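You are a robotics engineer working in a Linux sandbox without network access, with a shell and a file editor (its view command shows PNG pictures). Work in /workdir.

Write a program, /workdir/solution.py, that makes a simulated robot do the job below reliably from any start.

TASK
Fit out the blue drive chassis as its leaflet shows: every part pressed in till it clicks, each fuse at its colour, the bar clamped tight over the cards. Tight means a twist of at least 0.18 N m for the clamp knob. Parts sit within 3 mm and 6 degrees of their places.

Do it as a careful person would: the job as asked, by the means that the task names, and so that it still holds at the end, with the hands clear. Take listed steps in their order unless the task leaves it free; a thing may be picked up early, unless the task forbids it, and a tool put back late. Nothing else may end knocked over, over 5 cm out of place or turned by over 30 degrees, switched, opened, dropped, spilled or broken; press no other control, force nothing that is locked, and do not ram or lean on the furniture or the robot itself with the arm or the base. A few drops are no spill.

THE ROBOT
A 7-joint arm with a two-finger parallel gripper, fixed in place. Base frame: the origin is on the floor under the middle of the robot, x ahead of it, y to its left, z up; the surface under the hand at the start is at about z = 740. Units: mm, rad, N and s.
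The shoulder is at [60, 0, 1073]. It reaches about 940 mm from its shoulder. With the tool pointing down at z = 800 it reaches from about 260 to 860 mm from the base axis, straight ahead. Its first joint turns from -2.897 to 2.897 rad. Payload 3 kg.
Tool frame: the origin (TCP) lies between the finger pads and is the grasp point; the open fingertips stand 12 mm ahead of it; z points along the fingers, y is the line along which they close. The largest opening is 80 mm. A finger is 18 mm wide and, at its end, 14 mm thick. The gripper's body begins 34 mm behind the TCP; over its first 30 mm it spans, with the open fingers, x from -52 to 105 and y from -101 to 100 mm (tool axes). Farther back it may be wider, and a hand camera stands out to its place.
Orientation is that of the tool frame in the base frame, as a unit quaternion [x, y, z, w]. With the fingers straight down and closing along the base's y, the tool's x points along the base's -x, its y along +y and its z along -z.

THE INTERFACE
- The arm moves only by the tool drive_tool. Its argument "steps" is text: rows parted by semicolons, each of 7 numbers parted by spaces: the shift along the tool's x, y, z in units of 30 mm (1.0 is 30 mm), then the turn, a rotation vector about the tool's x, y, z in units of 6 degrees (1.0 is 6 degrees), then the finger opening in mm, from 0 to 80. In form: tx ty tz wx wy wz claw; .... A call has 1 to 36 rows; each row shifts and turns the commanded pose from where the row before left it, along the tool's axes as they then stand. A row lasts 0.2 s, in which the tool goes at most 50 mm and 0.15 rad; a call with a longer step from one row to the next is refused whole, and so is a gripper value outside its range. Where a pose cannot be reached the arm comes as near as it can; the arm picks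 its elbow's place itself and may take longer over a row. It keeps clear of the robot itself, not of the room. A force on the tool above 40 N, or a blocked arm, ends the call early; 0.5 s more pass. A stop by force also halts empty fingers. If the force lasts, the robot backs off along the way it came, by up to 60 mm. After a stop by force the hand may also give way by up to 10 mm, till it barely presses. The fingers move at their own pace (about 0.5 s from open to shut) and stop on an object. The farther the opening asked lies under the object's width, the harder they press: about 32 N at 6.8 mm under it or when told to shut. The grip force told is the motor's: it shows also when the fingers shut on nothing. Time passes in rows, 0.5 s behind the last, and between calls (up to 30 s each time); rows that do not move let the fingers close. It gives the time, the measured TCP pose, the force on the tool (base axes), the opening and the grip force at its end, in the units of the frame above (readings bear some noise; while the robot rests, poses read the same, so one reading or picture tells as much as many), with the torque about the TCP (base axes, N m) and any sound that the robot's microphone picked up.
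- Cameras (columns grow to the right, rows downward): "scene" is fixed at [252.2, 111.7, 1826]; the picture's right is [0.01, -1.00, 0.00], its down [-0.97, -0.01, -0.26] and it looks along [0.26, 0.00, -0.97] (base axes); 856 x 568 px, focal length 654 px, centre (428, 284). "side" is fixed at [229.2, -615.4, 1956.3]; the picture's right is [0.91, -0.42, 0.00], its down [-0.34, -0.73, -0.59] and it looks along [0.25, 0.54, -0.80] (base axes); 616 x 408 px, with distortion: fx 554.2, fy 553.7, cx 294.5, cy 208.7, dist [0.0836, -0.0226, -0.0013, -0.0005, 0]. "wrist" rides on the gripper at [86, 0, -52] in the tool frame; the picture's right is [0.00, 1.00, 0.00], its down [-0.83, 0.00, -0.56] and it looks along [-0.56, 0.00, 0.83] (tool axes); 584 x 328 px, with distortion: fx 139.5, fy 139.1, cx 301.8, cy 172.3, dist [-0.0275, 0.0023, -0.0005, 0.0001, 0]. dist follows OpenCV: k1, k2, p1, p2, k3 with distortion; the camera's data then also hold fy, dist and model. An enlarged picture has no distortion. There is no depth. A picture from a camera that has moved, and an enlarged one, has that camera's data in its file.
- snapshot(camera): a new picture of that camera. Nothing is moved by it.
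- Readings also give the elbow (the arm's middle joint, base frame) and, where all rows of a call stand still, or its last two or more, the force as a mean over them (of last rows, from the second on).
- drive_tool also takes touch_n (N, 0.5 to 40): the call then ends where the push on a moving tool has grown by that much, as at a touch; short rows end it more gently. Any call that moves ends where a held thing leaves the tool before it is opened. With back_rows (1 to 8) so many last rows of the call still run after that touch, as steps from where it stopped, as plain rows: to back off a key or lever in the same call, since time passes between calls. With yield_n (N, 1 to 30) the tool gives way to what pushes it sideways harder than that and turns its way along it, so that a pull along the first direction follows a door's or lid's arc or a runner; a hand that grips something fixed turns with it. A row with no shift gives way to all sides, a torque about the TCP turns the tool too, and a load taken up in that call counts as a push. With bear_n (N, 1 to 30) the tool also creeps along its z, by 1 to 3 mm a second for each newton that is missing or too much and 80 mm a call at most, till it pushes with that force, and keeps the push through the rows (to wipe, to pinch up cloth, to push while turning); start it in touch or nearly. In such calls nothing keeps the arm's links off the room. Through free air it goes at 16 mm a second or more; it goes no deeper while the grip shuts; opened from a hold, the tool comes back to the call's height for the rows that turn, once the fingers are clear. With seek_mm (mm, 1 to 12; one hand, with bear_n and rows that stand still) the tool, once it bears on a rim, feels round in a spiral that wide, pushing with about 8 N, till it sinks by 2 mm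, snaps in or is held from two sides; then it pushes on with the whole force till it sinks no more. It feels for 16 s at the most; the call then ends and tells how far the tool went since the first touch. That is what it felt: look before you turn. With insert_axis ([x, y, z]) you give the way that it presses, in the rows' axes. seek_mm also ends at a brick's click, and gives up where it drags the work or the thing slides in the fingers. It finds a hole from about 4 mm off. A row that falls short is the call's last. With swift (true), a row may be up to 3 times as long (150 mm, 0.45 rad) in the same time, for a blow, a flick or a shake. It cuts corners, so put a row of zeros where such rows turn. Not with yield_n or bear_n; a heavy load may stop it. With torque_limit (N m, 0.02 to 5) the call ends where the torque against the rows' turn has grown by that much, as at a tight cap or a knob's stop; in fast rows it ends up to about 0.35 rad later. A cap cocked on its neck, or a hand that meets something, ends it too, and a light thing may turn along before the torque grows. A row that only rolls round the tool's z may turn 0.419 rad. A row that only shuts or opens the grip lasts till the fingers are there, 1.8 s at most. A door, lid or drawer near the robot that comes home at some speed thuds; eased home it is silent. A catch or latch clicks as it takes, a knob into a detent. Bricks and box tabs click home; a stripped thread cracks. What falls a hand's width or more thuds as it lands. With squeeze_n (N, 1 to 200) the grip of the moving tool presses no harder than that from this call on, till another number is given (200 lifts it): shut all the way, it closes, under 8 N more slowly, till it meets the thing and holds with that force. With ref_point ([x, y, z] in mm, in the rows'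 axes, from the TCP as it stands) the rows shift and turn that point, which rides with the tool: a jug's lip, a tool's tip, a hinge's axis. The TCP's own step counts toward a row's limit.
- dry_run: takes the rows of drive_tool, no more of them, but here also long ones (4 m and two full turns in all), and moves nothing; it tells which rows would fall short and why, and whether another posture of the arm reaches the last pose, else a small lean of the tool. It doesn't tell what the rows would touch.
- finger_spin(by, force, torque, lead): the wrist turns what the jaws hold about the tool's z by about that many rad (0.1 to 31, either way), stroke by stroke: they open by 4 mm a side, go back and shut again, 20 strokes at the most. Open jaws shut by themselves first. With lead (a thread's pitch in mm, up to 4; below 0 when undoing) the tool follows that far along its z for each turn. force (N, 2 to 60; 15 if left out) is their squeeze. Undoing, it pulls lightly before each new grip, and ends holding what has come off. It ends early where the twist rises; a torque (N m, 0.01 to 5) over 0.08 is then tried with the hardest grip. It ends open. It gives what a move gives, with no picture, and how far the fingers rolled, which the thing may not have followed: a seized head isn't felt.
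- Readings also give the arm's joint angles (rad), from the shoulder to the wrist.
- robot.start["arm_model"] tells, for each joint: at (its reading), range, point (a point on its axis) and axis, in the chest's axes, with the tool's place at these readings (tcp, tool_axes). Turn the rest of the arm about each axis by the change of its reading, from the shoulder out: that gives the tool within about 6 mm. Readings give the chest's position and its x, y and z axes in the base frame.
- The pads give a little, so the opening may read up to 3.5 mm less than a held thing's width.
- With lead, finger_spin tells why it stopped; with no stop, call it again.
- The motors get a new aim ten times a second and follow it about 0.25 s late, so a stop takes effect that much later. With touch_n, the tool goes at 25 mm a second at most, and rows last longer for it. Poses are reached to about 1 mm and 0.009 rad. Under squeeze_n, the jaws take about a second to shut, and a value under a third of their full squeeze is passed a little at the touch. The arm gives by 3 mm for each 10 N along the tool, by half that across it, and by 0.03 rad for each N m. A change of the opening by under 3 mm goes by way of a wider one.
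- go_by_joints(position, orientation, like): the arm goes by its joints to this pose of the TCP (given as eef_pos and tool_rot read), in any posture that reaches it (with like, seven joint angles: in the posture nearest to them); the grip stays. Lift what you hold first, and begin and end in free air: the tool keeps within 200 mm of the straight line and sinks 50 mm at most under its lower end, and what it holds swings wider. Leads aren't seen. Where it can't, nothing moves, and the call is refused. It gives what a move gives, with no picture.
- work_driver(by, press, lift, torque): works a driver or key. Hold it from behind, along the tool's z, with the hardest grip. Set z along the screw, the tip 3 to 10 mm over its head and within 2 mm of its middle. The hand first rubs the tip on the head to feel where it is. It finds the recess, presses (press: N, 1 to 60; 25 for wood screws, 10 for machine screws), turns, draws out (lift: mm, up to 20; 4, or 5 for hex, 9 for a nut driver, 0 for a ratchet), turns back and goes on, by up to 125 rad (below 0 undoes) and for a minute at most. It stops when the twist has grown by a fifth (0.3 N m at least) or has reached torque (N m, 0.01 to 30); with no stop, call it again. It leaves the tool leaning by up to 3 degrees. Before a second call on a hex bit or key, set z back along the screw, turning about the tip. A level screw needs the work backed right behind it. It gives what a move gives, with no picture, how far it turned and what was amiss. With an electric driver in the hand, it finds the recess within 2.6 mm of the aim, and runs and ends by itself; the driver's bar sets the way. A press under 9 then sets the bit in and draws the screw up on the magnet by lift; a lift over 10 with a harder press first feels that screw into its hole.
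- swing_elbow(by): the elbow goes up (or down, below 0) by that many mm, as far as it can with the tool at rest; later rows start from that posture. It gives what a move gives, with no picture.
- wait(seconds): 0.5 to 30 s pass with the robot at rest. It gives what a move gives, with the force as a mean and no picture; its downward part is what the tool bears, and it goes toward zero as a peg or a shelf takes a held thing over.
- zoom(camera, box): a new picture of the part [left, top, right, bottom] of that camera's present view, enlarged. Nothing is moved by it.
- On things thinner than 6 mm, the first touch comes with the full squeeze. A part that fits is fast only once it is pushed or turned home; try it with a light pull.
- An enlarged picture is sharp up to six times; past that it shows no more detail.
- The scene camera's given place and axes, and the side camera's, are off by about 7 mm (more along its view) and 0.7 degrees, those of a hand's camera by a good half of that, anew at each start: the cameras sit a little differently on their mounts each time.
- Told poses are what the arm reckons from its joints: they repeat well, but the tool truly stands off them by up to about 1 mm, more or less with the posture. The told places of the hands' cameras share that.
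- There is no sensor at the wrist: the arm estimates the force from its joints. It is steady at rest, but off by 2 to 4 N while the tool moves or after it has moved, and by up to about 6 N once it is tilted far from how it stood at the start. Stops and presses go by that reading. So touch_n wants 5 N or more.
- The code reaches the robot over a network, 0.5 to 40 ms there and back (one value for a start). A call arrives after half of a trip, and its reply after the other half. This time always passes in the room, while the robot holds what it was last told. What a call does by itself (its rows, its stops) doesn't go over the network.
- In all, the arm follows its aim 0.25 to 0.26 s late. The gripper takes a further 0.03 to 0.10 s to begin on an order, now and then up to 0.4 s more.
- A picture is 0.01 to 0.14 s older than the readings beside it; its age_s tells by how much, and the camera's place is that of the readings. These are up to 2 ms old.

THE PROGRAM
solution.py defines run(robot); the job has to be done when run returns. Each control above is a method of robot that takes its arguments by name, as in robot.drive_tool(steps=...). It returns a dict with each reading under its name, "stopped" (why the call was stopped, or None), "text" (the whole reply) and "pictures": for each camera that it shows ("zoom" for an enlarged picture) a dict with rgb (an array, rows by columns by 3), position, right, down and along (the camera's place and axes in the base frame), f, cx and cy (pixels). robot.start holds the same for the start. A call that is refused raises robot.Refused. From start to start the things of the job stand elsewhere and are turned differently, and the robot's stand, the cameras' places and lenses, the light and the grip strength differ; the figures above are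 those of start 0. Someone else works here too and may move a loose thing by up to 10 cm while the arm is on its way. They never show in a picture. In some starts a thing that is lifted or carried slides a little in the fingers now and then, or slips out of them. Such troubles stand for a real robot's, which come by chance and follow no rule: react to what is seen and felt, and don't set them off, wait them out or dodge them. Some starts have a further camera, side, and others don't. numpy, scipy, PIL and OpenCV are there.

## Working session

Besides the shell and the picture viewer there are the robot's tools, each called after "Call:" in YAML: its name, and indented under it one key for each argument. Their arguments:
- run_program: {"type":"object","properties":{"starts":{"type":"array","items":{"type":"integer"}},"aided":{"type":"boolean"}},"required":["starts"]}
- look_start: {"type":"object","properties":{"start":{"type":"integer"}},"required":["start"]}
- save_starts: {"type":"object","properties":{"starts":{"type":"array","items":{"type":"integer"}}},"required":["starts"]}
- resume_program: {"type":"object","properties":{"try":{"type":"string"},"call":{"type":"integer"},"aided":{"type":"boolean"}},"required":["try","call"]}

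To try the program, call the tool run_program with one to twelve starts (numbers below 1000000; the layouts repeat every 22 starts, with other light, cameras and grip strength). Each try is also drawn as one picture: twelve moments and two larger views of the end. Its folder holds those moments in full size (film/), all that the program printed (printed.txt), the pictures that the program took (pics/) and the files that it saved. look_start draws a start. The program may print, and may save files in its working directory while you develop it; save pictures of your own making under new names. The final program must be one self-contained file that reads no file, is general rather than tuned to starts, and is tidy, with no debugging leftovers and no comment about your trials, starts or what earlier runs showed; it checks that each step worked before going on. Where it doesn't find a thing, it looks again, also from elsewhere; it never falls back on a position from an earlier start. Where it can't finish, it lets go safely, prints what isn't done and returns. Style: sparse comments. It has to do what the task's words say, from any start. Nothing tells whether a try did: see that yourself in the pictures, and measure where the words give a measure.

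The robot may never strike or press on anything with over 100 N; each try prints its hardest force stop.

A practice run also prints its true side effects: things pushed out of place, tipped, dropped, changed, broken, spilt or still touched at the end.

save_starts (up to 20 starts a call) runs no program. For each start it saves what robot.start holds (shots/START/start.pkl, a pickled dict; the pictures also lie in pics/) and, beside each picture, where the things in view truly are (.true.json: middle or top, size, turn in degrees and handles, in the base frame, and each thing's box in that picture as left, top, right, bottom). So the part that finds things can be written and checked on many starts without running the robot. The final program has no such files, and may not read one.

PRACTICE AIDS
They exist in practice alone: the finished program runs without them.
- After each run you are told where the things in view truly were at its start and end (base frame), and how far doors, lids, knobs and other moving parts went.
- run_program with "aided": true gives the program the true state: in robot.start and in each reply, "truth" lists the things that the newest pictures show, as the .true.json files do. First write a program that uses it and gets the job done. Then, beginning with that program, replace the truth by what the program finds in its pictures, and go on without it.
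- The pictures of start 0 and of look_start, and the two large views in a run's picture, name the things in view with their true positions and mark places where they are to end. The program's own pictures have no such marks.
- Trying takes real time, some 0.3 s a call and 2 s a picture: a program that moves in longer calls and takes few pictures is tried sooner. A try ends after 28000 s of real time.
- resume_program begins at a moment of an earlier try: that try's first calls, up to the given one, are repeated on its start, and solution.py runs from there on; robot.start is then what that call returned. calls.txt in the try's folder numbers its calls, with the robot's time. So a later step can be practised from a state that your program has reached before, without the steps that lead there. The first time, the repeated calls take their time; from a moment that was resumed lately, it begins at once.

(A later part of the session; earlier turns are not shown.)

```bash
cd /workdir; cat src/65_finder.py
```

```text
# ---------------------------------------------------------------- keeping track of the parts

class Finder:
    """Keeps the scene's list of parts true."""
    SURVEY = ((-240, 310), (-240, 90), (-240, -130), (-240, -350), (-60, -390), (110, -360),
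              (80, -170), (-60, -170), (-60, 180), (-50, 360), (90, 250))
    SURE, LIKELY, OWN_SIDE = .62, .4, -410

    def __init__(self, cell):
        self.cell, self.scene = cell, cell.scene

    def survey(self):
        for x, y in self.SURVEY:
            self.cell.look(np.array([x, y, 0.]), 390, 2.4, yaws=[0])
        return list(self.scene.pictures)

    def take_stock(self):
        scene = self.scene
        overview = self.survey()
        scene.find_fixtures()
        self.find_cards()
        scene.clutter = clutter_map(overview, scene.solids(), scene.clutter)
        if self.find_bar():
            scene.fixtures["rests"] = (RESTS, scene.parts[-1].T)
        self.search(SMALL_PARTS)
        scene.clutter = clutter_map(overview, scene.solids(), scene.clutter)

    def missing(self, kind):
        return sum(wanted is kind for wanted, _ in SEATS) - sum(part.kind is kind for part in self.scene.parts)

    def add(self, part):
        note("found", part.kind.name, part.middle, "up", part.T[2, :3], "yaw", heading(part.T[:3, 0]), "merit", part.merit)  #dbg
        self.scene.parts.append(part)
        return part

    def find_cards(self):
        """Finds the cards, which lean a little in their slots, and the rack by them."""
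        rack, foot = self.scene.spot_rack(), shift(z=-76)
        slots = [shift(0, k * RACK_PITCH, RACK_CARD_TOP) for k in range(-2, 3)]
        views = self.cell.views(apply(rack, 60 * Z), 3, 280, 3)
        cards = [Part(AXIS_CARD, rack @ slot) for slot in slots]
        for reach in (7, 2):
            for i, slot in enumerate(slots):
                others = RACK.placed(rack) + [solid for card in cards if card is not cards[i] for solid in card.solids]
                top = apply(rack @ slot, -5 * Z)[None]
                kind = max(CARDS, key=lambda kind: sum(p.read(p.mask(kind.colours[0]), top)[0] for p in views))
                guesses = [slide_onto(kind.shape, rack @ slot @ foot @ turn(X, angle) @ inv(foot), picture, reach, others)
                           for angle in (-2.2, 2.2) for picture in views]
                tries = [refine(kind, T, views, others, (1.5, 1.5, .7, .02, .01, .03), (2, 1.2, .8)) for T in guesses]
                cards[i] = max(tries + [cards[i]], key=lambda card: card.merit)
            off = np.median([untwist(inv(rack @ slot @ foot) @ card.T @ foot) for card, slot in zip(cards, slots)], 0)
            rack = rack @ twist(off * (1, 1, 0, 0, 0, 1))
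        self.scene.fixtures["rack"] = (RACK, rack)
        self.accept(cards, .2)

    def find_bar(self):
        scene, area = self.scene, grid(-420, 280, -520, 440, 2)
        for level in (20, 8):
            T = spot_flat(BAR.shape, level, scene.pictures, area, range(0, 180, 2))
            T, _ = fit(BAR.shape, T, scene.pictures, (5, 5, 6, .03, .04, .03), (4, 3, 2, 1.5), scene.solids())
            if self.confirm(Part(BAR, T)):
                return True
        return False

    def confirm(self, guess):
        """Adds a part that stands about where it was thought to."""
        views = self.cell.views(guess.middle, 3, *((270, 2.6) if guess.kind is BAR else ()))
        part = views and refine(guess.kind, guess.T, views, self.scene.around(guess.middle))
        note("confirm", guess.kind.name, guess.middle, part and part.merit)  #dbg
        return part and part.merit > (self.SURE if part.kind in SMALL_PARTS else self.LIKELY) and self.add(part)

    def examine(self, point, kinds):
        """The part that best explains close pictures of a point."""
        scene, best = self.scene, None
        for count in (3, 5):
            views = self.cell.views(point, count)
            if not views:
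                break
            tries = [locate(kind, point, views, scene.around(point), scene.floors(kind, point)) for kind in kinds]
            tries += [(refine(best.kind, best.T, views, scene.around(point)), 0)] if best else []
            for part, _ in tries:
                part.merit -= .08 * np.clip(scene.overlap(part) - 2, 0, 6)
            best, lead = max(tries, key=lambda found: found[0].merit)
            note("examine", point, [(p.kind.name, round(p.merit, 2), round(l, 2)) for p, l in tries], [v.number for v in views])  #dbg
            if best.merit < .2 or best.merit > self.SURE and lead > .03:
                break
            point = best.middle
        return best

    def search(self, kinds, near=None):
        """Examines the spots of the right colours until no part of these kinds is missing."""
        for colour in dict.fromkeys(kind.colours[0] for kind in kinds):
            rivals = [kind for kind in SMALL_PARTS + CARDS if kind.colours[0] == colour]
            wanted, reserve = [kind for kind in kinds if kind in rivals], []
            spots = self.scene.candidates(colour, near)[:sum(map(self.missing, rivals)) + 5]
            note("spots", colour, [p.round().astype(int).tolist() for p in spots])  #dbg
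            for point in spots:
                if any(map(self.missing, wanted)) and self.is_new(point):
                    part = self.examine(point, rivals)
                    if part and part.merit > self.SURE:
                        self.accept([part])
                    elif part and part.merit > self.LIKELY and part.middle[1] > self.OWN_SIDE:
                        reserve.append(part)
                    else:
                        self.scene.blanks.append(point)
            self.accept(sorted(reserve, key=lambda part: -part.merit))

    def is_new(self, point):
        return all(part.solids[0].outside(point) > 2 for part in self.scene.parts)

    def accept(self, parts, least=0.):
        for part in parts:
            if part and part.merit > least and self.missing(part.kind) and self.is_new(part.middle):
                self.add(part)

    def refresh(self, kind, seat):
        """Looks again at the parts in doubt, in the seat for lost ones, and all over if none of the kind is at hand."""
        scene = self.scene
        if scene.tray_doubted:
            self.find_tray_again()
        for part in scene.loose():
            if part.doubted:
                self.find_again(part)
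        lost = [other for other in SMALL_PARTS if self.missing(other)]
        if lost and kind in CLICKING:
            self.accept([self.examine(apply(seat, kind.middle), lost)], self.LIKELY)
        if not scene.loose(kind):
            scene.pictures = []
            overview = self.survey()
            self.find(kind)
            scene.clutter = clutter_map(overview, scene.solids(), scene.clutter)

    def look_round(self, point, count):
        eyes = []
        for _ in range(count):
            picture = self.cell.look(point * (1, 1, 0), 340, 1.9, eyes)
            eyes += [picture.eye] if picture else []

    def find_tray_again(self):
        point = self.scene.place_of("tray")[:3, 3] * (1, 1, 0)
        self.look_round(point, 3)
        if self.scene.pictures:
            self.scene.find_tray(grid(-230, 230, -230, 230, 2) + point)

    def find_again(self, part):
        """Looks for a part where it was last known, then round about."""
        kind, point = part.kind, part.middle
        self.scene.parts.remove(part)
        missing = self.missing(kind)
        if (part.merit or kind is BAR) and self.confirm(part):
            return
        found = kind is not BAR and self.examine(point, [kind])
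        self.accept([found], self.SURE)
        if self.missing(kind) == missing:
            self.look_round(point, 4)
            self.find(kind, point)
            self.accept([found], self.LIKELY)

    def find(self, kind, near=None):
        if kind is BAR:
            self.find_bar()
        else:
            self.search([kind], near)
```

```bash
cd /workdir; cat src/55_scene.py src/35_parts.py
```

```text
# ---------------------------------------------------------------- what is known of the table

def over_chassis(point):
    return CHASSIS.solids[2].outside(point * (1, 1, 0) + 6 * Z) < -2


class Scene:
    """Fixtures, parts and clutter. Until they have been seen, generous bounds stand for them."""

    def __init__(self):
        self.fixtures = {"chassis": (CHASSIS, np.eye(4)), "wall": (WALL, np.eye(4)),
                         "leaflet": (LEAFLET, shift(100)), "other leaflet": (LEAFLET, shift(100, -690))}
        self.parts, self.pictures, self.blanks = [], [], []
        self.clutter = np.full(Ground.SIZE, 95, np.float32)
        self.grounds, self.tray_doubted = {}, False

    def place_of(self, name):
        return self.fixtures[name][1] if name in self.fixtures else None

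    def loose(self, kind=None):
        return [part for part in self.parts if not part.fitted and kind in (None, part.kind)]

    def doubt(self, part):
        """Notes that a part may have moved, which puts the pictures out of date."""
        part.doubted, self.pictures = True, []

    def solids(self, *without):
        things = [*self.fixtures.values(), *((p.kind.shape, p.T) for p in self.parts if p not in without and p.grasp is None)]
        return [solid for shape, T in things for solid in shape.placed(T)]

    def around(self, point, *without, radius=170):
        """The solids that may hide something at the point."""
        return [solid for solid in self.solids(*without) if solid.outside(point) < radius]

    def ground(self, *without):
        solids = self.solids(*without)
        key = (sum(solid.corners.sum() for solid in solids), len(solids), self.clutter.sum())
        if key not in self.grounds:
            self.grounds = dict([*self.grounds.items()][-2:] + [(key, Ground(solids, self.clutter))])
        return self.grounds[key]

    def floors(self, kind, point):
        """The levels at which a part near the point may rest."""
        if over_chassis(point):
            highest = self.ground().under(point + grid(-12, 13, -12, 13, 6)).max()
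            return list(np.arange(BOARD_TOP, max(highest, SOCKET_TOP) + 1, 5.3))
        floors = [0]
        for name, level in (("tray", TRAY_TOP), ("rack", RACK_TOP)):
            if name in self.fixtures:
                shape, T = self.fixtures[name]
                if shape.placed(T)[0].outside(point * (1, 1, 0) + 3 * Z) < 8:
                    floors += [level, max(level - (4 if kind is KNOB else kind.sink), 0)]
        return floors

    def in_tray(self, part, depth):
        """Whether a part reaches down so far into the tray."""
        tray, points = self.place_of("tray"), apply(part.T, part.kind.shape.corners)
        return tray is not None and TRAY.placed(tray)[0].outside(points).min() < -depth

    def overlap(self, part):
        """How deep a part's body would reach into something else."""
        points = apply(part.T, part.kind.shape.solids[0].skin(5))
        return -min([points[:, 2].min()] + [solid.outside(points).min() for solid in self.around(part.middle, part, radius=40)])

    def in_sight(self, eyes, point):
        """For each eye, the share of a small disc round the point that it sees."""
        solids = self.around(point, *(part for part in self.parts if norm(part.middle - point) < 15))
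        spots = point + np.column_stack([ring(0, 0, 8, 6), np.full(6, 3)])
        return np.mean([first_hit(solids, spot, np.reshape(eyes, (-1, 3)) - spot) > 1 for spot in spots], 0)

    def views(self, point, most, least_scale=0.):
        """The closest pictures that show a point from different sides."""
        pictures = [p for p in self.pictures if p.scale(point) >= least_scale and p.shows(point, 20)]
        pictures.sort(key=lambda p: -p.scale(point))
        chosen = []
        for picture, share in zip(pictures, self.in_sight([p.eye for p in pictures], point)):
            apart = all(norm(swing(unit(picture.eye - point), unit(other.eye - point))) > .22 for other in chosen)
            if apart and share > .3 and first_hit(picture.hand, picture.eye, (point - picture.eye)[None])[0] > 1:
                chosen.append(picture)
        return chosen[:most]

    def settle_on(self, name, shape, guesses, least):
        """Places a fixture near the best of the guesses, if the pictures bear that out."""
        pictures, walls = self.pictures, CHASSIS.solids
        T = max(guesses, key=lambda T: agreement(shape, [T] * len(pictures), pictures, walls))
        T, poses = fit(shape, T, pictures, (4, 4, .5, .003, .003, .03), (4, 3, 2, 1.5, 1), walls)
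        note(name, untwist(T) * (1, 1, 1, 57, 57, 57), agreement(shape, poses, pictures, walls))  #dbg
        if agreement(shape, poses, pictures, walls) > least:
            self.fixtures[name] = (shape, T)

    def find_fixtures(self):
        pictures, walls = self.pictures, CHASSIS.solids
        for name, shape, x, ys in (("leaflet", LEAFLET, 125, (-30, 30)), ("other leaflet", LEAFLET, 125, (-750, -690)),
                                   ("plates", PLATES, 0, (-540, -500))):
            seeing = [p for p in pictures if len(visible_edges(shape, shift(x, ys[1]), p, walls)[0]) > 60]
            guesses = [slide_onto(shape, shift(x, y), p, 35, walls) for p in seeing for y in ys]
            self.settle_on(name, shape, guesses + [shift(x, ys[1])], .45)
        self.find_tray(grid(-260, 240, -520, 420, 2))

    def find_tray(self, area):
        self.settle_on("tray", TRAY, [spot_flat(TRAY, TRAY_TOP, self.pictures, area, range(0, 360, 3))], .4)
        self.tray_doubted = False

    def best_fit(self, shape, guesses, picture, held, spread=(1, 1, .6, .002, .002, .003), reaches=(2, 1.2, .8, .6)):
        """How well a close picture, taken with a part in the hand, shows a fixture near one of the guesses, and where."""
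        others = held.kind.shape.placed(picture.tool @ inv(held.grasp))
        others += [solid for part in self.parts if part is not held for solid in part.solids]
        tries = [fit(shape, guess, [picture], spread, reaches, others)[0] for guess in guesses]
        return max(((agreement(shape, [T], [picture], others), T) for T in tries), key=lambda match: match[0])

    def sight_fixture(self, name, picture, held):
        shape, T = self.fixtures[name]
        guesses = [T @ shift(x, y) for x, y in product((0,) if shape is CHASSIS else (0, -3, 3), repeat=2)]
        return self.best_fit(shape, guesses, picture, held)

    def tray_came_up(self, picture, held, height):
        """Whether the tray shows better hanging from a part that was lifted out of it than lying on the table."""
        foot = shift(*held.middle * (1, 1, 0) + TRAY_TOP * Z)
        guesses = [shift(z=height) @ foot @ spin(np.radians((a, b, 0))) @ inv(foot) @ self.place_of("tray")
                   for a, b in product(range(-9, 10, 3), repeat=2)]
        hanging, _ = self.best_fit(TRAY, guesses, picture, held, (2, 2, 3, .03, .03, .01), (4, 2.5, 1.5, .8))
        note("tray", hanging, self.sight_fixture("tray", picture, held)[0])  #dbg
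        return hanging > max(.36, self.sight_fixture("tray", picture, held)[0])

    def spot_rack(self):
        """The rack's rough place, by its row of card handles."""
        pictures, area = self.pictures, grid(-400, 290, -520, 440, 2)
        depths = [depth_image(picture, self.solids()) for picture in pictures]
        handles = hull(pictures, [p.mask("red", "blue") for p in pictures], depths, area + 82 * Z)[0] ** 3

        def template(yaw, step):
            x, y, _ = np.moveaxis(grid(-90, 91, -90, 91, step) @ turn(Z, yaw)[:3, :3], -1, 0)
            return (abs(x) < 20) * (abs(y) < 70) * (abs((y + 15) % RACK_PITCH - 15) < 6) - .3 * (abs(x) < 32) * (abs(y) < 80)

        return best_match(handles.astype(np.float32), template, area, range(-90, 90, 2))[1]

    def candidates(self, colour, near=None, radius=150):
        """Points at which a part of this colour may lie, the likeliest first."""
        area = grid(-420, 280, -520, 440, 3) if near is None else grid(-radius, radius, -radius, radius, 3) + near * (1, 1, 0)
        solids = self.solids()
        depths = [depth_image(picture, solids) for picture in self.pictures]
        found = blobs(colour, self.pictures, depths, area.astype(np.float32), range(4, 40 if near is None else 61, 7))
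        leaflet = LEAFLET.placed(self.place_of("leaflet"))[0]

        def unlikely(point):
            return leaflet.outside(point) < 7 or any(norm(point - blank) < 15 for blank in self.blanks)

        found.sort(key=lambda blob: -blob[0] * (.3 if unlikely(blob[1]) else 1))
        return [point for _, point in found if min(solid.outside(point) for solid in solids) > -1]


# ---------------------------------------------------------------- kinds of parts

def upright_on(up):
    """The rotation that brings a direction of a part to the top."""
    up = unit(np.array(up, float))
    return spin(swing(up, Z)) if up[2] > -.999 else turn(X, 180)


@dataclass(eq=False)
class Kind:
    """Size is that of the body, which the fingers may hold; sink is how deep it enters a holder.

    Set down upright on the level, it rights itself from a lean of up to steady degrees.
    """
    name: str
    shape: Shape
    colours: tuple
    size: tuple
    sink: float = 0.
    marks: tuple = ()
    steady: float = 0.
    blades: bool = False
    round: bool = False
    symmetric: bool = True

    @cached_property
    def middle(self):
        return np.array([0, 0, -self.size[2] / 2])

    @cached_property
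    def skin(self):
        return np.concatenate([solid.skin(5) for solid in self.shape.solids])

    @cached_property
    def outline(self):
        """A few samples of the coloured edges, for the coarse search."""
        points, along, first, second, _ = self.shape.samples
        bare = (points[:, 2] < -self.size[2] - .1) & self.blades
        keep = np.flatnonzero((first != second).any(1) & ~bare)
        keep = keep[np.linspace(0, len(keep) - 1, 72).astype(int)]
        return points[keep] - self.middle, along[keep], first[keep], second[keep]

    @cached_property
    def attitudes(self):
        """Ways to stand, lie or lean on the level, with the body's middle over the origin."""
        angles = np.radians(np.arange(0, 181, 15))
        ups = [(np.sin(a), 0, np.cos(a)) for a in angles]
        if not self.round:
            ups += [(0, np.sin(a), np.cos(a)) for a in angles[1:-1]] + list(product((1,), (-1, 1), (-1, 1)))
            ups += [(np.cos(a), np.sin(a), 0) for a in angles[1:-1] if abs(np.cos(a)) > .1]
        if not self.symmetric:
            ups += [(-x, -y, z) for x, y, z in ups if np.hypot(x, y) > .1]
        poses = []
        for up in ups:
            T = upright_on(up) @ shift(*-self.middle)
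            T = shift(z=-apply(T, self.shape.corners)[:, 2].min()) @ T
            period = 360 if abs(up[2]) < .999 or not self.symmetric else 36 if self.round else 180
            poses += [turn(Z, yaw) @ T for yaw in range(0, period, 10)]
        return np.array(poses)

    @cached_property
    def lookalikes(self):
        """The turns about the body's middle that leave its outline much the same."""
        turns = [np.eye(4), turn(X, 180)] + ([] if self.symmetric else [turn(Z, 180), turn(Y, 180)])
        if np.ptp(self.size) < 3:
            turns = [a @ b for a in turns + [turn(axis, way) for axis in (X, Y) for way in (90, -90)]
                     for b in (np.eye(4), turn(Z, 90))]
        return [shift(*self.middle) @ T @ shift(*-self.middle) for T in turns]

    @cached_property
    def faces(self):
        """Points on the body's faces, their normals, and whether they lie on print or holes."""
        half, points, normals = np.array(self.size) / 2, [], []
        for axis, side in product(range(3), (-1, 1)):
            spans = [[side * h] if i == axis else np.linspace(2 - h, h - 2, int(h * 1.3)) for i, h in enumerate(half)]
            face = np.array(list(product(*spans))) + self.middle
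            points.append(face)
            normals.append(np.tile(side * np.eye(3)[axis], (len(face), 1)))
        points, normals = np.concatenate(points), np.concatenate(normals)
        flush = abs(self.shape.solids[0].outside(points - 1.5 * normals) + 1.5) < .6
        points, normals = points[flush], normals[flush]
        marked = np.zeros(len(points), bool)
        for centre, size in self.marks:
            marked |= (abs(points - centre) <= np.array(size) / 2).all(1)
        return points, normals, marked


FUSES = [Kind(f"{colour} fuse", fuse_shape(), (colour,), (28.8, 8.9, 21.5), 10, [((0, 0, 0), (9, 5, 1))], blades=True)
         for colour in ("yellow", "green", "orange")]
RELAY = Kind("relay", relay_shape(), ("dark",), (27.8, 27.8, 26), 9.5,
             [((x, 0, 0), (4.6, 18, 1)) for x in (-3.7, 3.7)], steady=12, blades=True)
BLOCK = Kind("terminal block", block_shape(), ("green",), (30.9, 13, 18.8), 9.2,
             [((x, 0, z), size) for x in (-11.4, -3.8, 3.8, 11.4) for z, size in ((0, (5, 5, 1)), (-8.9, (4.5, 14, 6.2)))],
             steady=5)
KNOB = Kind("knob", knob_shape(), ("dark",), (27.6, 27.6, 12), 13, [((0, 0, 0), (5.5, 5.5, 1))], steady=15, round=True)
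BAR = Kind("bar", bar_shape(), (), (248, 20, 8), 24, steady=10)
MAIN_CARD = Kind("main card", card_shape(False), ("red", "green"), (40, 11.8, 18.3), 42, symmetric=False)
AXIS_CARD = Kind("axis card", card_shape(True), ("blue", "green"), (40, 11.8, 18.3), 42, symmetric=False)
CARDS, SMALL_PARTS = [MAIN_CARD, AXIS_CARD], [*FUSES, RELAY, BLOCK, KNOB]
CLICKING = [*CARDS, *FUSES, RELAY, BLOCK]

SEATS = [(kind, shift(CAGE_X, y, 99)) for kind, y in zip([MAIN_CARD] + 4 * [AXIS_CARD], CARD_YS)]
SEATS += [(kind, shift(ROW_X, y, 45.4)) for kind, y in zip(FUSES, FUSE_YS)]
SEATS += [(RELAY, shift(ROW_X, y, 49)) for y in RELAY_YS] + [(BLOCK, shift(ROW_X, y, 42)) for y in BLOCK_YS]
SEATS += [(BAR, shift(CAGE_X, 0, 108.4) @ turn(Z, 90))] + [(KNOB, shift(CAGE_X, y, 125.3)) for y in POST_YS]


@dataclass(eq=False)
class Part:
    """A part at pose T; while it is held, grasp is the tool's pose in its frame."""
    kind: Kind
    T: np.ndarray
    merit: float = 0.
    fitted: bool = False
    doubted: bool = False
    grasp: np.ndarray = None

    @property
    def middle(self):
        return apply(self.T, self.kind.middle)

    @property
    def levels(self):
        return apply(self.T, self.kind.shape.corners)[:, 2]

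    @property
    def solids(self):
        return self.kind.shape.placed(self.T)


def sits_in(kind, T, seat, proud=10.):
    """Whether a part at this pose is in the seat, standing no prouder than that."""
    x, y, z = (T - seat)[:3, 3]
    along = T[:3, 0] @ seat[:3, 0]
    aligned = kind.round or (abs(along) if kind.symmetric else along) > .99
    return aligned and np.hypot(x, y) < (4 if kind.round else 2.5) and -6 < z < proud and lean(T) < (1 if kind is BAR else 6)
```

```bash
cd /workdir; cat src/70_planner.py
```

```text
# ---------------------------------------------------------------- choosing grasps and places

STEEPEST, DETOUR, KNOB_OPENING = 56, 9., 37
TURNS = (-45, -30, -20, -10, 10, 20, 30)
PROUD = {BLOCK: 7.5, KNOB: 5.5}


@dataclass
class Grasps:
    """Tool poses in a part's frame, the width that each must span, and the risk in each."""
    poses: np.ndarray
    widths: np.ndarray
    risks: np.ndarray

    def __getitem__(self, which):
        return Grasps(self.poses[which], self.widths[which], self.risks[which])

    def thinned(self):
        """The indices of a few of the best grasps from each direction."""
        families = {}
        for i in np.argsort(self.risks):
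            families.setdefault(tuple(self.poses[i, :3, :3].round(2).ravel()), []).append(i)
        return np.array([i for members in families.values() for i in members[:7:3]][:600])


def fouls_hand(kind, span, grasps):
    across, along, ahead = np.moveaxis(apply(inv(grasps), kind.skin[::2]), -1, 0)
    fingers = (abs(across) < 10) & (abs(along) > span / 2 + .5) & (ahead < 13)
    return (fingers | (abs(across) < 25) & (ahead < -30)).any(1)


@lru_cache(None)
def grasps_of(kind):
    """All the ways to have both pads on the body and nothing else against the hand."""
    pad = grid(-8, 9, -5, 11, 1).reshape(-1, 3)[:, (0, 2, 1)]
    offsets = np.array([shift(x, 0, z) for x in range(-10, 11, 2) for z in range(-22, 3)])
    holds = np.concatenate([turn(Y, angle) @ DOWN @ offsets for angle in range(-180, 180, 5)])
    x, _, z = np.moveaxis(apply(holds, pad).astype(np.float32), -1, 0)
    (length, width, height), overall = kind.size, -kind.shape.corners[:, 2].min()
    sides = [(shift(*kind.middle), 9 if kind.round else length, height, width, 0)]
    if not kind.round and kind is not BAR:
        sides.append((shift(*kind.middle) @ turn(Z, 90), width, height, length, 2.5))
    if kind in SMALL_PARTS and not kind.round:
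        sides.append((shift(z=-overall / 2) @ turn(X, 90), length, width, overall, 5))
    rows = []
    for side, (frame, breadth, depth, span, risk) in enumerate(sides):
        touching = (abs(x) <= breadth / 2) & (abs(z) <= depth / 2)
        area = touching.sum(1) + 1e-3
        risks = risk + 2 * np.maximum(min(200, .9 * area.max()) / area - 1, 0)
        risks += .2 * abs((x * touching).sum(1) / area) + .02 * abs(holds[:, 0, 3])
        firm = (area > 35) & ((side < 2) | (np.hypot(abs(x) - 5, z).min(1) < .8))
        poses, risks = frame @ holds[firm], risks[firm]
        clear = ~in_batches(partial(fouls_hand, kind, span), poses)
        rows += [(turn(Z, yaw) @ poses[clear] @ turn(Z, roll), np.full(clear.sum(), span), risks[clear])
                 for yaw in range(0, 180 if kind.round else 1, 36) for roll in (0, 180)]
    return Grasps(*(np.concatenate(column) for column in zip(*rows)))


def spans(part, tools):
    """How wide the fingers have to be to pass the body."""
    x, y, z = np.moveaxis(apply(inv(tools) @ part.T, part.kind.shape.solids[0].skin(5)), -1, 0)
    return 2 * (abs(y) * ((abs(x) < 12) & (z < 15))).max(-1)


def steepness(tools):
    return 180 - lean(tools)


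def approach(tool):
    """The way up and out of a grasp, between the pads."""
    return unit(Z - tool[2, 1] * tool[:3, 1])


@dataclass
class Plan:
    """Place is the part's pose where it is let go; pick is the tool's pose where it is taken."""
    cost: float
    index: int
    place: np.ndarray
    home: bool
    grasp: np.ndarray = None
    pick: np.ndarray = None
    span: float = 0.
    opening: float = 0.


class Planner:
    """Finds the safest way to a seat: straight there, or by way of a rest for a better grasp."""

    def __init__(self, cell):
        self.cell, self.scene = cell, cell.scene
        self.least = {}

    def hazard(self, ground, tools, openings, care=1.):
        """For each tool pose, the risk of touching something or falling short, and the fingers' spare room."""
        slack = self.cell.arm.linkage.slack(self.cell.arm.frame @ tools)
        room, risk = np.full(len(tools), -1), np.full(len(tools), np.inf)
        for opening in np.unique(openings.round()):
            same = (openings.round() == opening) & (slack > 3)
            room[same] = ground.finger_room(tools[same], opening)
        palm = ground.palm_room(tools[room >= 0])
        risk[room >= 0] = np.where(palm < 1, np.inf, np.interp(palm, Ground.MARGINS, (0, 12, 6, 3, 1.2, .4, 0)))
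        risk += care * np.interp(room, Ground.MARGINS, (7, 4, 2, 1.2, .5, .2, 0)) + np.interp(slack, (3, 10, 30), (4, 1, 0))
        return risk, room

    def free_spots(self, ground, near):
        room = cv2.distanceTransform((ground.height < 1).astype(np.uint8), cv2.DIST_L2, 3)
        points = grid(-330, -140, -300, 300, 10).reshape(-1, 3)
        merit = np.minimum(room.take(ground.cells(points)), 110) - .06 * norm(points - near, axis=1)
        for _ in range(3):
            spot = points[merit.argmax()]
            merit[norm(points - spot, axis=1) < 70] = -np.inf
            yield spot

    def holders(self, part):
        """Empty places that keep a part upright, as poses of its body's bottom."""
        tray, rack = self.scene.place_of("tray"), self.scene.place_of("rack")
        places = []
        if part.kind in FUSES and tray is not None:
            places = [tray @ shift(x, y, TRAY_TOP) for x, y in TRAY_POCKETS]
        if part.kind in CARDS and rack is not None:
            places = [rack @ shift(0, k * RACK_PITCH, RACK_CARD_TOP - part.kind.size[2]) for k in range(-2, 3)]
        others = [solid for other in self.scene.parts if other is not part for solid in other.solids]
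        return [T for T in places if all(solid.outside(T[:3, 3]) > 12 for solid in others)]

    def rests(self, part, ground):
        """Poses in which to set a part down for another grasp, and what each costs."""
        kind, rests = part.kind, []
        for holder, yaw in product(self.holders(part), (0, 180)):
            for angle in (0, 5, -5, 9, -9, 13, -13) if kind in FUSES else (0,):
                T = holder @ turn(Z, yaw) @ shift(z=.08 * abs(angle)) @ turn(X, angle) @ shift(z=kind.size[2])
                rests.append((T, DETOUR + (angle / 8) ** 2))
        ways = [(Z, 1 if kind.steady else 5, kind.steady), (-Z, 6, 0)]
        ways += [(up, 3.5, 12) for up in (Y, -Y)] + [(up, 4, 6) for up in (X, -X)]
        spots = list(self.free_spots(ground, part.middle))
        for up, detours, slack in [] if kind in CARDS and rests else ways:
            leans = [(X, 0)] + [(axis, share * slack) for axis in (X, Y) for share in (-1, -.5, .5, 1) if slack]
            for axis, angle in leans:
                T = turn(axis, angle) @ upright_on(up) @ shift(*-kind.middle)
                T = shift(z=-apply(T, kind.shape.corners)[:, 2].min()) @ T
                cost = detours * DETOUR + 2.5 * (angle / (slack or 1)) ** 2
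                rests += [(shift(*spot) @ turn(Z, yaw) @ T, cost + .3 * rank)
                          for rank, spot in enumerate(spots) for yaw in range(0, 360, 30)]
        return (np.array(column) for column in zip(*rests))

    def can_right(self, kind, T, ground):
        """Whether the hand would have room for the steep grasp that stands the part up from this pose."""
        tool = shift(*apply(T, kind.middle) * (1, 1, 0) + 17 * Z) @ turn(Z, heading(T[:3, 2])) @ turn(Y, 46) @ DOWN
        return abs(T[2, 2]) > .8 or (ground.hand_room(shift(z=6) @ tool[None], 40)[0] >= 3
                                     and self.cell.can_hold(tool, ground) is not None)

    def pair(self, kind, grasps, places, costs, ground, home, usable, bound=99.):
        """The best of the grasps with the best of the places, if they cost less than the bound."""
        raised = shift(z=PROUD.get(kind, 4.) if home else 0) @ places
        tilts = np.degrees(np.arccos(np.clip(-places[:, 2, :3] @ grasps.poses[:, :3, 2].T, -1, 1)))
        i, j = np.nonzero(tilts < STEEPEST)
        palms = apply(grasps.poses, PALM.corners[:40])
        above = np.einsum("nk,npk->np", raised[i, 2, :3], palms[j]).min(1) + raised[i, 2, 3] > 1
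        i, j = i[above], j[above]
        floors = costs[i] + grasps.risks[j] + (tilts[i, j] / (10 if home else 35)) ** 2
        order, best = np.argsort(floors)[:30000], None
        for first in range(0, len(order), 600):
            batch = order[first:first + 600]
            if floors[batch[0]] > bound:
                break
            tools = raised[i[batch]] @ grasps.poses[j[batch]]
            totals = floors[batch] + self.hazard(ground, tools, grasps.widths[j[batch]] + 2.4, .4 if home else 1)[0]
            totals += abs(np.arctan2(tools[:, 1, 0], -tools[:, 0, 0])) / (1 if home else 7)
            for k in np.argsort(totals)[:60]:
                place, index = places[i[batch[k]]], j[batch[k]]
                if totals[k] < bound and usable(index) and self.cell.can_hold(tools[k], ground) is not None:
                    if self.can_right(kind, place, ground):
                        best, bound = Plan(totals[k], index, place, home, grasps.poses[index]), totals[k]
        return best

    def homeward(self, kind, seat, grasps, ground, usable):
        """The best way into the seat; its cost is counted from that of the ideal grasp."""
        period = 36 if kind.round else 180 if kind.symmetric else 360
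        seats = np.array([seat @ turn(Z, yaw) for yaw in range(0, 360, period)])
        key = seat.tobytes()
        if key not in self.least:
            ideal = self.pair(kind, grasps_of(kind), seats[:1], np.zeros(1), ground, True, lambda index: True)
            self.least[key] = ideal.cost if ideal else 0
        return self.pair(kind, grasps, seats, np.full(len(seats), -self.least[key]), ground, True, usable)

    def place(self, part, seat, grasps, usable=lambda index: True):
        """The best of the grasps, and where to let go with it."""
        ground = self.scene.ground(part)
        plan = None if seat is None else self.homeward(part.kind, seat, grasps, ground, usable)
        if plan is None or plan.cost > DETOUR + grasps.risks.min():
            few = grasps.thinned()
            detour = self.pair(part.kind, grasps[few], *self.rests(part, ground), ground, False,
                               lambda index: usable(few[index]), plan.cost if plan else 99)
            if detour:
                plan, detour.index = detour, few[detour.index]
        return plan

    def stroke(self, knob, seat):
        """The hold on a knob at the start of a stroke, as upright as reach allows, and the stroke's angle."""
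        ground, yaws = self.scene.ground(knob), np.arange(150, -151, -6)
        for tilt in (0, 12, 20, 28, 36):
            level = 6 * np.cos(np.radians(tilt)) + 9 * np.sin(np.radians(tilt)) - 13
            holds = np.array([shift(z=level) @ turn(Z, yaw) @ turn(Y, -tilt) @ DOWN @ shift(z=-6) for yaw in yaws])
            risks, _ = self.hazard(ground, seat @ holds, np.full(len(yaws), KNOB_OPENING))
            joints = [self.cell.can_hold(tool, ground) for tool in shift(z=24) @ seat @ holds]
            risks += [np.inf if angles is None or abs(angles[6]) > 2.6 else .3 * abs(angles[6]) for angles in joints]
            for sweep in (156, 120, 96):
                worst = np.lib.stride_tricks.sliding_window_view(risks, sweep // 6 + 1).max(1)
                if worst.min() < 9:
                    note("stroke plan", tilt, sweep, yaws[worst.argmin()], worst.min())  #dbg
                    return holds[worst.argmin()], sweep
        raise Trouble("a knob was out of reach for turning")

    def touches(self, part, ground):
        """The best poses in which the shut fingers' lowest edge or corner rests on a part's top."""
        top = part.middle + (50 - first_hit(part.solids, part.middle + 50 * Z, -Z[None])[0]) * Z
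        tools = np.array([turn(Z, way) @ turn(Y, tilt) @ turn(Z, yaw) @ DOWN
                          for way, tilt, yaw in product(range(0, 360, 15), range(5, 66, 5), range(0, 360, 15))])
        tips = apply(tools, finger_shape(0).corners)
        lowest = tips[..., 2:] < tips[..., 2:].min(1, keepdims=True) + .1
        tools[:, :3, 3] = top - (tips * lowest).sum(1) / lowest.sum(1)
        risks = self.hazard(ground, tools, np.zeros(len(tools)))[0] + (steepness(tools) / 35) ** 2
        return tools[np.argsort(risks)[:min(400, np.isfinite(risks).sum())]]

    def drag(self, part, seat):
        """For a part that cannot be gripped: a touch on its top, and the way to draw it to where it can."""
        ground, start, middle, floor = self.scene.ground(part), part.T, part.middle, part.levels.min()
        tools, options = self.touches(part, ground), []
        for length, (x, y) in product((20, 35, 55, 90) if len(tools) else (), ring(0, 0, 1, 36)):
            way = length * np.array([x, y, 0])
            part.T = shift(*way) @ start
            blocked = ground.under(middle + np.linspace(.3, 1, 12)[:, None] * way, 12).max() > floor + 3
            if blocked or self.scene.overlap(part) > 3 or len(options) > 20:
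                continue
            courses = np.array([shift(*share * way) @ tools for share in np.linspace(0, 1, 5)])
            risks = np.max([self.hazard(ground, poses, np.zeros(len(tools)))[0] for poses in courses], 0)
            risks += (steepness(tools) / 35) ** 2
            usable = (i for i in np.argsort(risks)[:30] if np.isfinite(risks[i]) and all(
                self.cell.can_hold(tool, ground) is not None for tool in (*courses[::2, i], shift(z=12) @ tools[i])))
            i = next(usable, None)
            plan = i is not None and self.plan(part, seat, (0, *TURNS))
            note("drag option", way, i is not None and risks[i], plan and plan.cost)  #dbg
            options += [(plan.cost + risks[i] + .1 * length, tools[i], way)] if plan else []
        part.T = start
        return min(options, key=lambda option: option[0])[1:] if options else None

    def plan(self, part, seat, turns=(0,), shunned=()):
        """How to take a part and where to let it go. The closing fingers may level it, or turn it by these angles."""
        ground = self.scene.ground(part)
        up = np.eye(3)[abs(part.T[2, :3]).argmax()]
        levelling = swing(part.T[:3, :3] @ up * np.sign(part.T[2, :3] @ up), Z)
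        if part.kind in FUSES and self.scene.in_tray(part, 4) and norm(levelling) > .17:
            # Set fully upright, a fuse that has sunk into a pocket would be wedged there.
            levelling = .07 * unit(levelling)
        rows = []
        for nudge in [np.radians(angle) * Z for angle in turns] + [levelling] * int(norm(levelling) > .03):
            nudged, grasps = shift(*part.middle) @ spin(nudge) @ shift(*-part.middle) @ part.T, grasps_of(part.kind)
            grasps = grasps[grasps.poses[:, :3, 2] @ nudged[2, :3] < -np.cos(np.radians(STEEPEST))]
            grasps = grasps[ground.under(apply(nudged @ grasps.poses, 12 * Z)) < apply(nudged @ grasps.poses, 12 * Z)[:, 2]]
            tools = nudged @ grasps.poses
            widths = in_batches(partial(spans, part), tools) if nudge.any() else grasps.widths
            risks, room = self.hazard(ground, tools, widths + 3)
            risks += grasps.risks + (steepness(tools) / 35) ** 2 + 12 * norm(nudge) + 15 * abs(tools[:, 2, 1])
            for tool in shunned:
                risks += 8 * (abs(tools - tool)[:, :3, :3].max((1, 2)) < .2) * (norm((tools - tool)[:, :3, 3], axis=1) < 12)
            columns = grasps.poses, grasps.widths, risks, tools, widths + 3 + np.clip(room, 0, 9)
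            rows.append([column[np.isfinite(risks)] for column in columns])
        *columns, tools, openings = (np.concatenate(column) for column in zip(*rows))

        @lru_cache(None)
        def usable(i):
            way_in = np.array([shift(*approach(tools[i]) * back) @ tools[i] for back in (6, 15, 30)])
            return ground.finger_room(way_in, openings[i]).min() >= 0 and self.cell.can_hold(tools[i], ground) is not None

        plan = self.place(part, seat, Grasps(*columns), usable) if len(tools) else None
        if plan:
            plan.pick, plan.span, plan.opening = tools[plan.index], columns[1][plan.index], openings[plan.index]
        return plan
```

```bash
cd /workdir; cat src/80_hand.py
```

```text
# ---------------------------------------------------------------- handling parts

class Hand:
    """Takes a part, keeps an eye on how it sits in the fingers, and makes it fast."""

    def __init__(self, cell):
        self.cell, self.arm, self.scene = cell, cell.arm, cell.scene
        self.origin, self.unseen = None, []

    def feel_down(self, way, force=12.):
        """Moves till something is met, and tells how much of the way is left."""
        arm = self.arm
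        goal, before = arm.aim[:3, 3] + way, arm.force
        for _ in range(3):
            stopped = arm.nudge(goal - arm.aim[:3, 3], 5, touch_n=force)
            self.cell.check_load()
            if not stopped or norm(arm.force - before) > 5:
                break
        return unit(way) @ (goal - arm.tool[:3, 3])

    def sight(self, part):
        """The part as a picture from just above shows it; raises if it is no longer there."""
        picture = self.arm.photograph(part.middle, 2 if part.kind is BAR else 3.5)
        shape, others, upward = part.kind.shape, self.scene.around(part.middle, part), part.T[2, :3] ** 2
        spread = np.r_[1.5 - 1.2 * upward, .015 + .025 * upward]
        tries = [fit(shape, T, [picture], spread, (2, 1.2, .8, .6), others)[0]
                 for T in (part.T, slide_onto(shape, part.T, picture, 5, others))]
        marks = [support(shape, T, picture, others) for T in tries]
        best = int(marks[1].sum() > 1.2 * marks[0].sum())
        note("sight", picture.number, part.kind.name, untwist(inv(part.T) @ tries[best]) * (1, 1, 1, 57, 57, 57), len(marks[best]), marks[best].mean())  #dbg
        if len(marks[best]) < 30:
            return part.T
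        if marks[best].mean() > .4 and norm(apply(tries[best], part.kind.middle) - part.middle) < 3.5:
            return tries[best]
        if any(norm(part.middle - point) < 1.5 for point in self.unseen):
            return part.T
        self.unseen.append(part.middle)
        self.scene.doubt(part)
        raise Trouble(f"the {part.kind.name} is no longer where it was")

    def take(self, part, plan):
        arm, up = self.arm, approach(plan.pick)
        tips = apply(plan.pick, finger_skin(round(plan.opening)))[:, 2].min()
        rise = up * max(4, (part.levels.max() + 3 - tips) / up[2])
        self.cell.travel(shift(*rise + 14 * Z) @ plan.pick, plan.opening)
        lying = inv(part.T) @ plan.pick
        pick = self.sight(part) @ lying
        self.scene.doubt(part)
        arm.move(shift(*rise) @ pick)
        arm.settle(shift(*rise) @ pick, within=.4 if plan.opening < plan.span + 8 else .8)
        arrived = self.feel_down(-rise) < 3
        if arrived:
            arm.grip(0)
        askew = spans(part, plan.pick[None])[0]
        jammed = askew > plan.span + 2 and plan.span + 1 <= arm.width < askew + 3
        if not (arrived and (jammed or -2.4 < arm.width - plan.span < 1)):
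            arm.grip(max(plan.opening, arm.width + 3.3 * arrived))
            arm.nudge(rise + 10 * Z, 8)
            part.merit = 0
            raise Trouble(f"the fingers did not get hold of the {part.kind.name}")
        part.grasp = (lying if jammed else plan.grasp) @ twist(untwist(inv(pick) @ arm.tool) * (1, 0, 1, 0, 1, 0))
        self.cell.load, self.origin = part, arm.tool

    def lift(self, part):
        """Lifts a part just taken and tells how clearly it then shows in the fingers; None if it does not come free."""
        arm, height = self.arm, part.kind.sink + 12
        lifted, pocketed = shift(z=height) @ arm.aim, self.scene.in_tray(part, 1)
        stuck = arm.move(lifted, 8, touch_n=20)
        self.cell.check_load()
        if not stuck:
            self.cell.follow([lifted] * 2)
            picture, clarity, _ = self.inspect(part)
            if not (pocketed and self.scene.tray_came_up(picture, part, height)):
                return clarity
        self.feel_down((self.origin - arm.aim)[:3, 3], 15)
        self.let_go()
        return None

    def drag(self, part, tool, way):
        """Presses lightly on a part with shut fingers and draws it along."""
        arm = self.arm
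        self.cell.travel(shift(z=12) @ tool, 0)
        arm.settle(shift(z=12) @ tool, within=.6)
        self.scene.doubt(part)
        part.merit = 0
        if self.feel_down(-17 * Z, 7) > .8:
            arm.move(shift(z=(arm.tool - arm.aim)[2, 3] - 2) @ arm.aim)
            start = arm.aim
            arm.nudge(way, 5, touch_n=20)
            arm.photograph(apply(arm.tool, 12 * Z), 2.2)  #dbg
            part.T = shift(*(arm.aim - start)[:3, 3]) @ part.T
        arm.nudge(20 * Z, 7)

    def slide_along(self, fuse):
        """Squeezes a fuse that is stuck in the tray towards the slots, with one finger outside the tray's end."""
        arm, tray, ground = self.arm, self.scene.place_of("tray"), self.scene.ground(fuse)
        x, y, _ = apply(inv(tray), fuse.middle)
        span = x + (fuse.kind.size[0] + TRAY_LENGTH) / 2
        line = tray @ shift((span - TRAY_LENGTH) / 2, y + 1.2 * np.sign(y), TRAY_TOP + 9.5) @ turn(Y, -9)
        for tool in (line @ turn(Z, yaw) @ DOWN for yaw in (90, -90)):
            if span < 75 and ground.finger_room(tool[None], 80)[0] >= 0 and self.cell.can_hold(tool, ground) is not None:
                up, widths = -32 * tool[:3, 2], []
                self.cell.travel(shift(*up) @ tool, min(80, span + 12))
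                arm.settle(shift(*up) @ tool, within=.6)
                if self.feel_down(-up) < 3:
                    arm.grip(0)
                    while len(widths) < 12 and arm.width > span - (x - SLOT_X) + 1.5 and not arm.drive([arm.aim] * 8):
                        widths.append(arm.width)
                        if len(widths) > 4 and widths[-5] - widths[-1] < .4:
                            break
                    arm.photograph(fuse.middle, 2.2)  #dbg
                    arm.grip(arm.width + 8)
                arm.nudge(up, 7)
                return

    def tip_over(self, fuse):
        """Tips a fuse on the tray over its bottom edge. The fingertips roll on the tray and so hold that down."""
        arm, (length, width, height), ground, T = self.arm, fuse.kind.size, self.scene.ground(fuse), fuse.T
        if T[:2, 0] @ (self.scene.place_of("tray") - T)[:2, 3] < 0:
            T = T @ turn(Z, 180)
        edge = shift(*apply(T, (length / 2, 0, -height))[:2], TRAY_TOP - 4) @ turn(Z, heading(T[:3, 1]) - 90)
        holds = [shift(-8, 0, 12) @ turn(Z, yaw) @ DOWN for yaw in (0, 180)]
        arcs = [takewhile(lambda tool: self.cell.can_hold(shift(z=4) @ tool, ground) is not None,
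                          [edge @ turn(Y, angle) @ hold for angle in range(12, 52, 3)]) for hold in holds]
        arc = max(map(list, arcs), key=len)
        for _ in range(2 if len(arc) > 6 else 0):
            self.cell.travel(shift(z=35) @ arc[0], width + 6)
            if self.feel_down(-30 * Z) > 3:
                break
            arm.move(arc[0], 1)
            arm.grip(0)
            arm.drive([*arc, arc[-1]])
            arm.photograph(fuse.middle, 2.6)  #dbg
            arm.grip(width + 6)
            arm.nudge(35 * Z, 7)
            fuse.T = edge @ shift(z=4) @ turn(Y, max(lean(T) + 40, 70)) @ shift(-length / 2, 0, height)

    def inspect(self, part):
        """Measures how the part sits in the fingers. Returns the picture, how clear it is, and the change."""
        kind, corners = part.kind, part.kind.shape.corners
        middle = apply(self.arm.tool @ inv(part.grasp), corners.mean(0))
        picture = self.arm.photograph(middle, 2.6 if kind in SMALL_PARTS else 1.7)
        if kind is BAR:
            return picture, 1, 0
        merit, T = held_pose(kind, part.grasp, picture)
        change = norm(apply(T, corners) - apply(picture.tool @ inv(part.grasp), corners), axis=1).max()
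        note("in hand", picture.number, kind.name, untwist(inv(picture.tool) @ T @ part.grasp) * (1, 1, 1, 57, 57, 57), "merit", merit, "moved", change)  #dbg
        INHAND.append((picture.number, kind.name, T))  #dbg
        if merit < .25:
            return picture, merit, 0
        part.grasp = inv(T) @ picture.tool
        return picture, merit, change

    def release(self, T):
        """Notes that the held part is now loose, at about this pose."""
        part, self.cell.load = self.cell.load, None
        part.T, part.grasp = T, None
        self.scene.doubt(part)

    def let_go(self, by=3.4):
        """Opens the fingers and draws them off the part."""
        arm, part = self.arm, self.cell.load
        self.release(arm.tool @ inv(part.grasp))
        arm.grip(arm.width + by)
        tips = apply(arm.tool, finger_skin(round(arm.opening)))[:, 2].min()
        arm.nudge(approach(arm.tool) * max(6, part.levels.max() + 8 - tips), 6)

    def way_back(self, part):
        """The pose in which the held part goes back to where it was taken."""
        T = self.origin @ inv(part.grasp)
        return shift(z=max(0, part.levels.min() - apply(T, part.kind.shape.corners)[:, 2].min())) @ T

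    def set_down(self, part, place):
        """Lowers a part and lets go. An upright one goes along its own axis and feels sideways for its pocket."""
        arm, upright = self.arm, lean(place) < 16
        above = (part.kind.sink + 2) * (place[:3, 2] if upright else Z)
        for aside in (0, -2.5, 2.5, -5, 5) if upright else (0,):
            over = shift(*above) @ place @ shift(y=aside) @ part.grasp
            arm.nudge((over - arm.aim)[2, 3] * Z)
            arm.move(over)
            arm.settle(over, apply(inv(part.grasp), -part.kind.size[2] * Z), .5)
            if self.feel_down(-above - .8 * Z, 8) < 4:
                break
            note("missed pocket", aside)  #dbg
        room = self.scene.ground().finger_room(shift(z=1) @ arm.tool[None], arm.width + 3)[0]
        self.let_go(3.4 + np.clip(room, 0, 8))

    def hover(self, part, place):
        """A tool pose over the place, in which the held part and the fingers are clear."""
        tools = np.array([shift(z=part.kind.sink + height) @ place @ part.grasp for height in range(12, 43, 6)])
        return tools[np.argmax(self.scene.ground().finger_room(tools, self.arm.width) >= 3)]

    def push_in(self, part, seat):
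        """Lowers the part into its seat as far as the fingers can take it; tells whether it went in."""
        arm, kind = self.arm, part.kind
        goal, enough, force = {BLOCK: (7, 8.4, 12), BAR: (0, 11, 10), KNOB: (4, 9.5, 8)}.get(kind, (-4, 0, 18))
        over, foot = shift(z=kind.sink + 2) @ seat @ part.grasp, apply(inv(part.grasp), kind.shape.corners[:, 2].min() * Z)
        drop = (over - arm.aim)[2, 3] * Z
        arm.snapped = False
        arm.move(shift(*-drop) @ over)
        arm.settle(shift(*-drop) @ over, foot, .5)
        if self.feel_down(drop) < 2:
            arm.settle(over, foot, degrees=.25 if kind is BAR else .5)
            self.feel_down((goal - kind.sink - 2) * Z, force)
        height = (arm.tool @ inv(part.grasp) - seat)[2, 3]
        note("pushed to", height, arm.snapped)  #dbg
        if not arm.snapped and height > enough:
            axis = [round(float(v), 4) for v in -arm.aim[2, :3]]
            arm.drive([arm.aim] * 2, bear_n=25 if force > 12 else 10, seek_mm=3, insert_axis=axis)
            arm.aim = arm.tool
            self.cell.check_load()
            height = (arm.tool @ inv(part.grasp) - seat)[2, 3]
            note("sought to", height, arm.snapped)  #dbg
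        return arm.snapped or height < max(enough, 4)

    def sees_at(self, part, seat, heights):
        """Whether a picture from here shows the part in its seat, within this range of heights."""
        kind, others = part.kind, self.scene.around(seat[:3, 3], part)
        picture = self.arm.photograph(apply(seat, kind.middle), 2 if kind is BAR else 3.5)
        tries = [fit(kind.shape, shift(z=height) @ seat, [picture], (.5, .5, 1.5, .015, .015, .015), (2, 1.2, .8, .6), others)[0]
                 for height in (0, 3.5, 7)]
        merit, T = max(((close_merit(kind, T, picture, others), T) for T in tries), key=lambda found: found[0])
        note("seen", picture.number, kind.name, untwist(inv(seat) @ T) * (1, 1, 1, 57, 57, 57), merit)  #dbg
        INHAND.append((picture.number, kind.name, T))  #dbg
        return merit > .45 and sits_in(kind, T, seat, heights)

    def press(self, seat):
        """Presses on a part's top with shut fingers till it clicks; tells whether it is then at its level."""
        arm, over = self.arm, shift(*seat[:3, 3] + 25 * Z) @ DOWN
        arm.snapped = False
        for force in (15, 25, 35):
            self.cell.travel(over, 0)
            arm.settle(over, within=.6)
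            height = self.feel_down(-(13 + .3 * force) * Z, force) - .3 * force
            note("pressed", height, arm.snapped)  #dbg
            arm.nudge(20 * Z, 10)
            if arm.snapped:
                return True
        return -5 < height < 2.5

    def tighten(self, seat, hold, sweep):
        """Turns a knob down its stud in strokes; tells whether it ended tight.

        The jaws are the torque limiter. They ride over the knob's corners at 0.25 to 0.35 N m,
        which shows in their opening.
        """
        arm, slips = self.arm, 0

        def tool(angle, height=0.):
            return seat @ shift(z=height) @ turn(Z, -angle) @ hold

        def arc(first, last, sinking):
            return [tool(angle, -sinking * angle / sweep) for angle in np.linspace(first, last, abs(last - first) // 8 + 2)]

        self.cell.travel(tool(0, 24), KNOB_OPENING)
        arm.settle(tool(0, 24), within=.5)
        if self.feel_down(-24 * Z) > 3:
            raise Trouble("the fingers did not get round the knob")
        for _ in range(3000 // sweep):
            widths, arm.opening = [], 0
            for first, last in ((0, sweep - 30), (sweep - 30, sweep - 15), (sweep - 15, sweep)):
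                stopped = arm.drive(arc(first, last, 1), squeeze_n=26)
                widths.append(arm.width)
                if stopped:
                    break
            note("stroke", widths, arm.reading["ft_torque"], stopped)  #dbg
            slips = slips + 1 if np.ptp(widths) > .9 else 0
            arm.grip(KNOB_OPENING, squeeze_n=200)
            if slips == 2 or stopped or min(widths) < 22:
                break
            self.cell.follow(arc(sweep, 0, 0))
        arm.nudge(24 * Z, 8)
        return slips == 2
```

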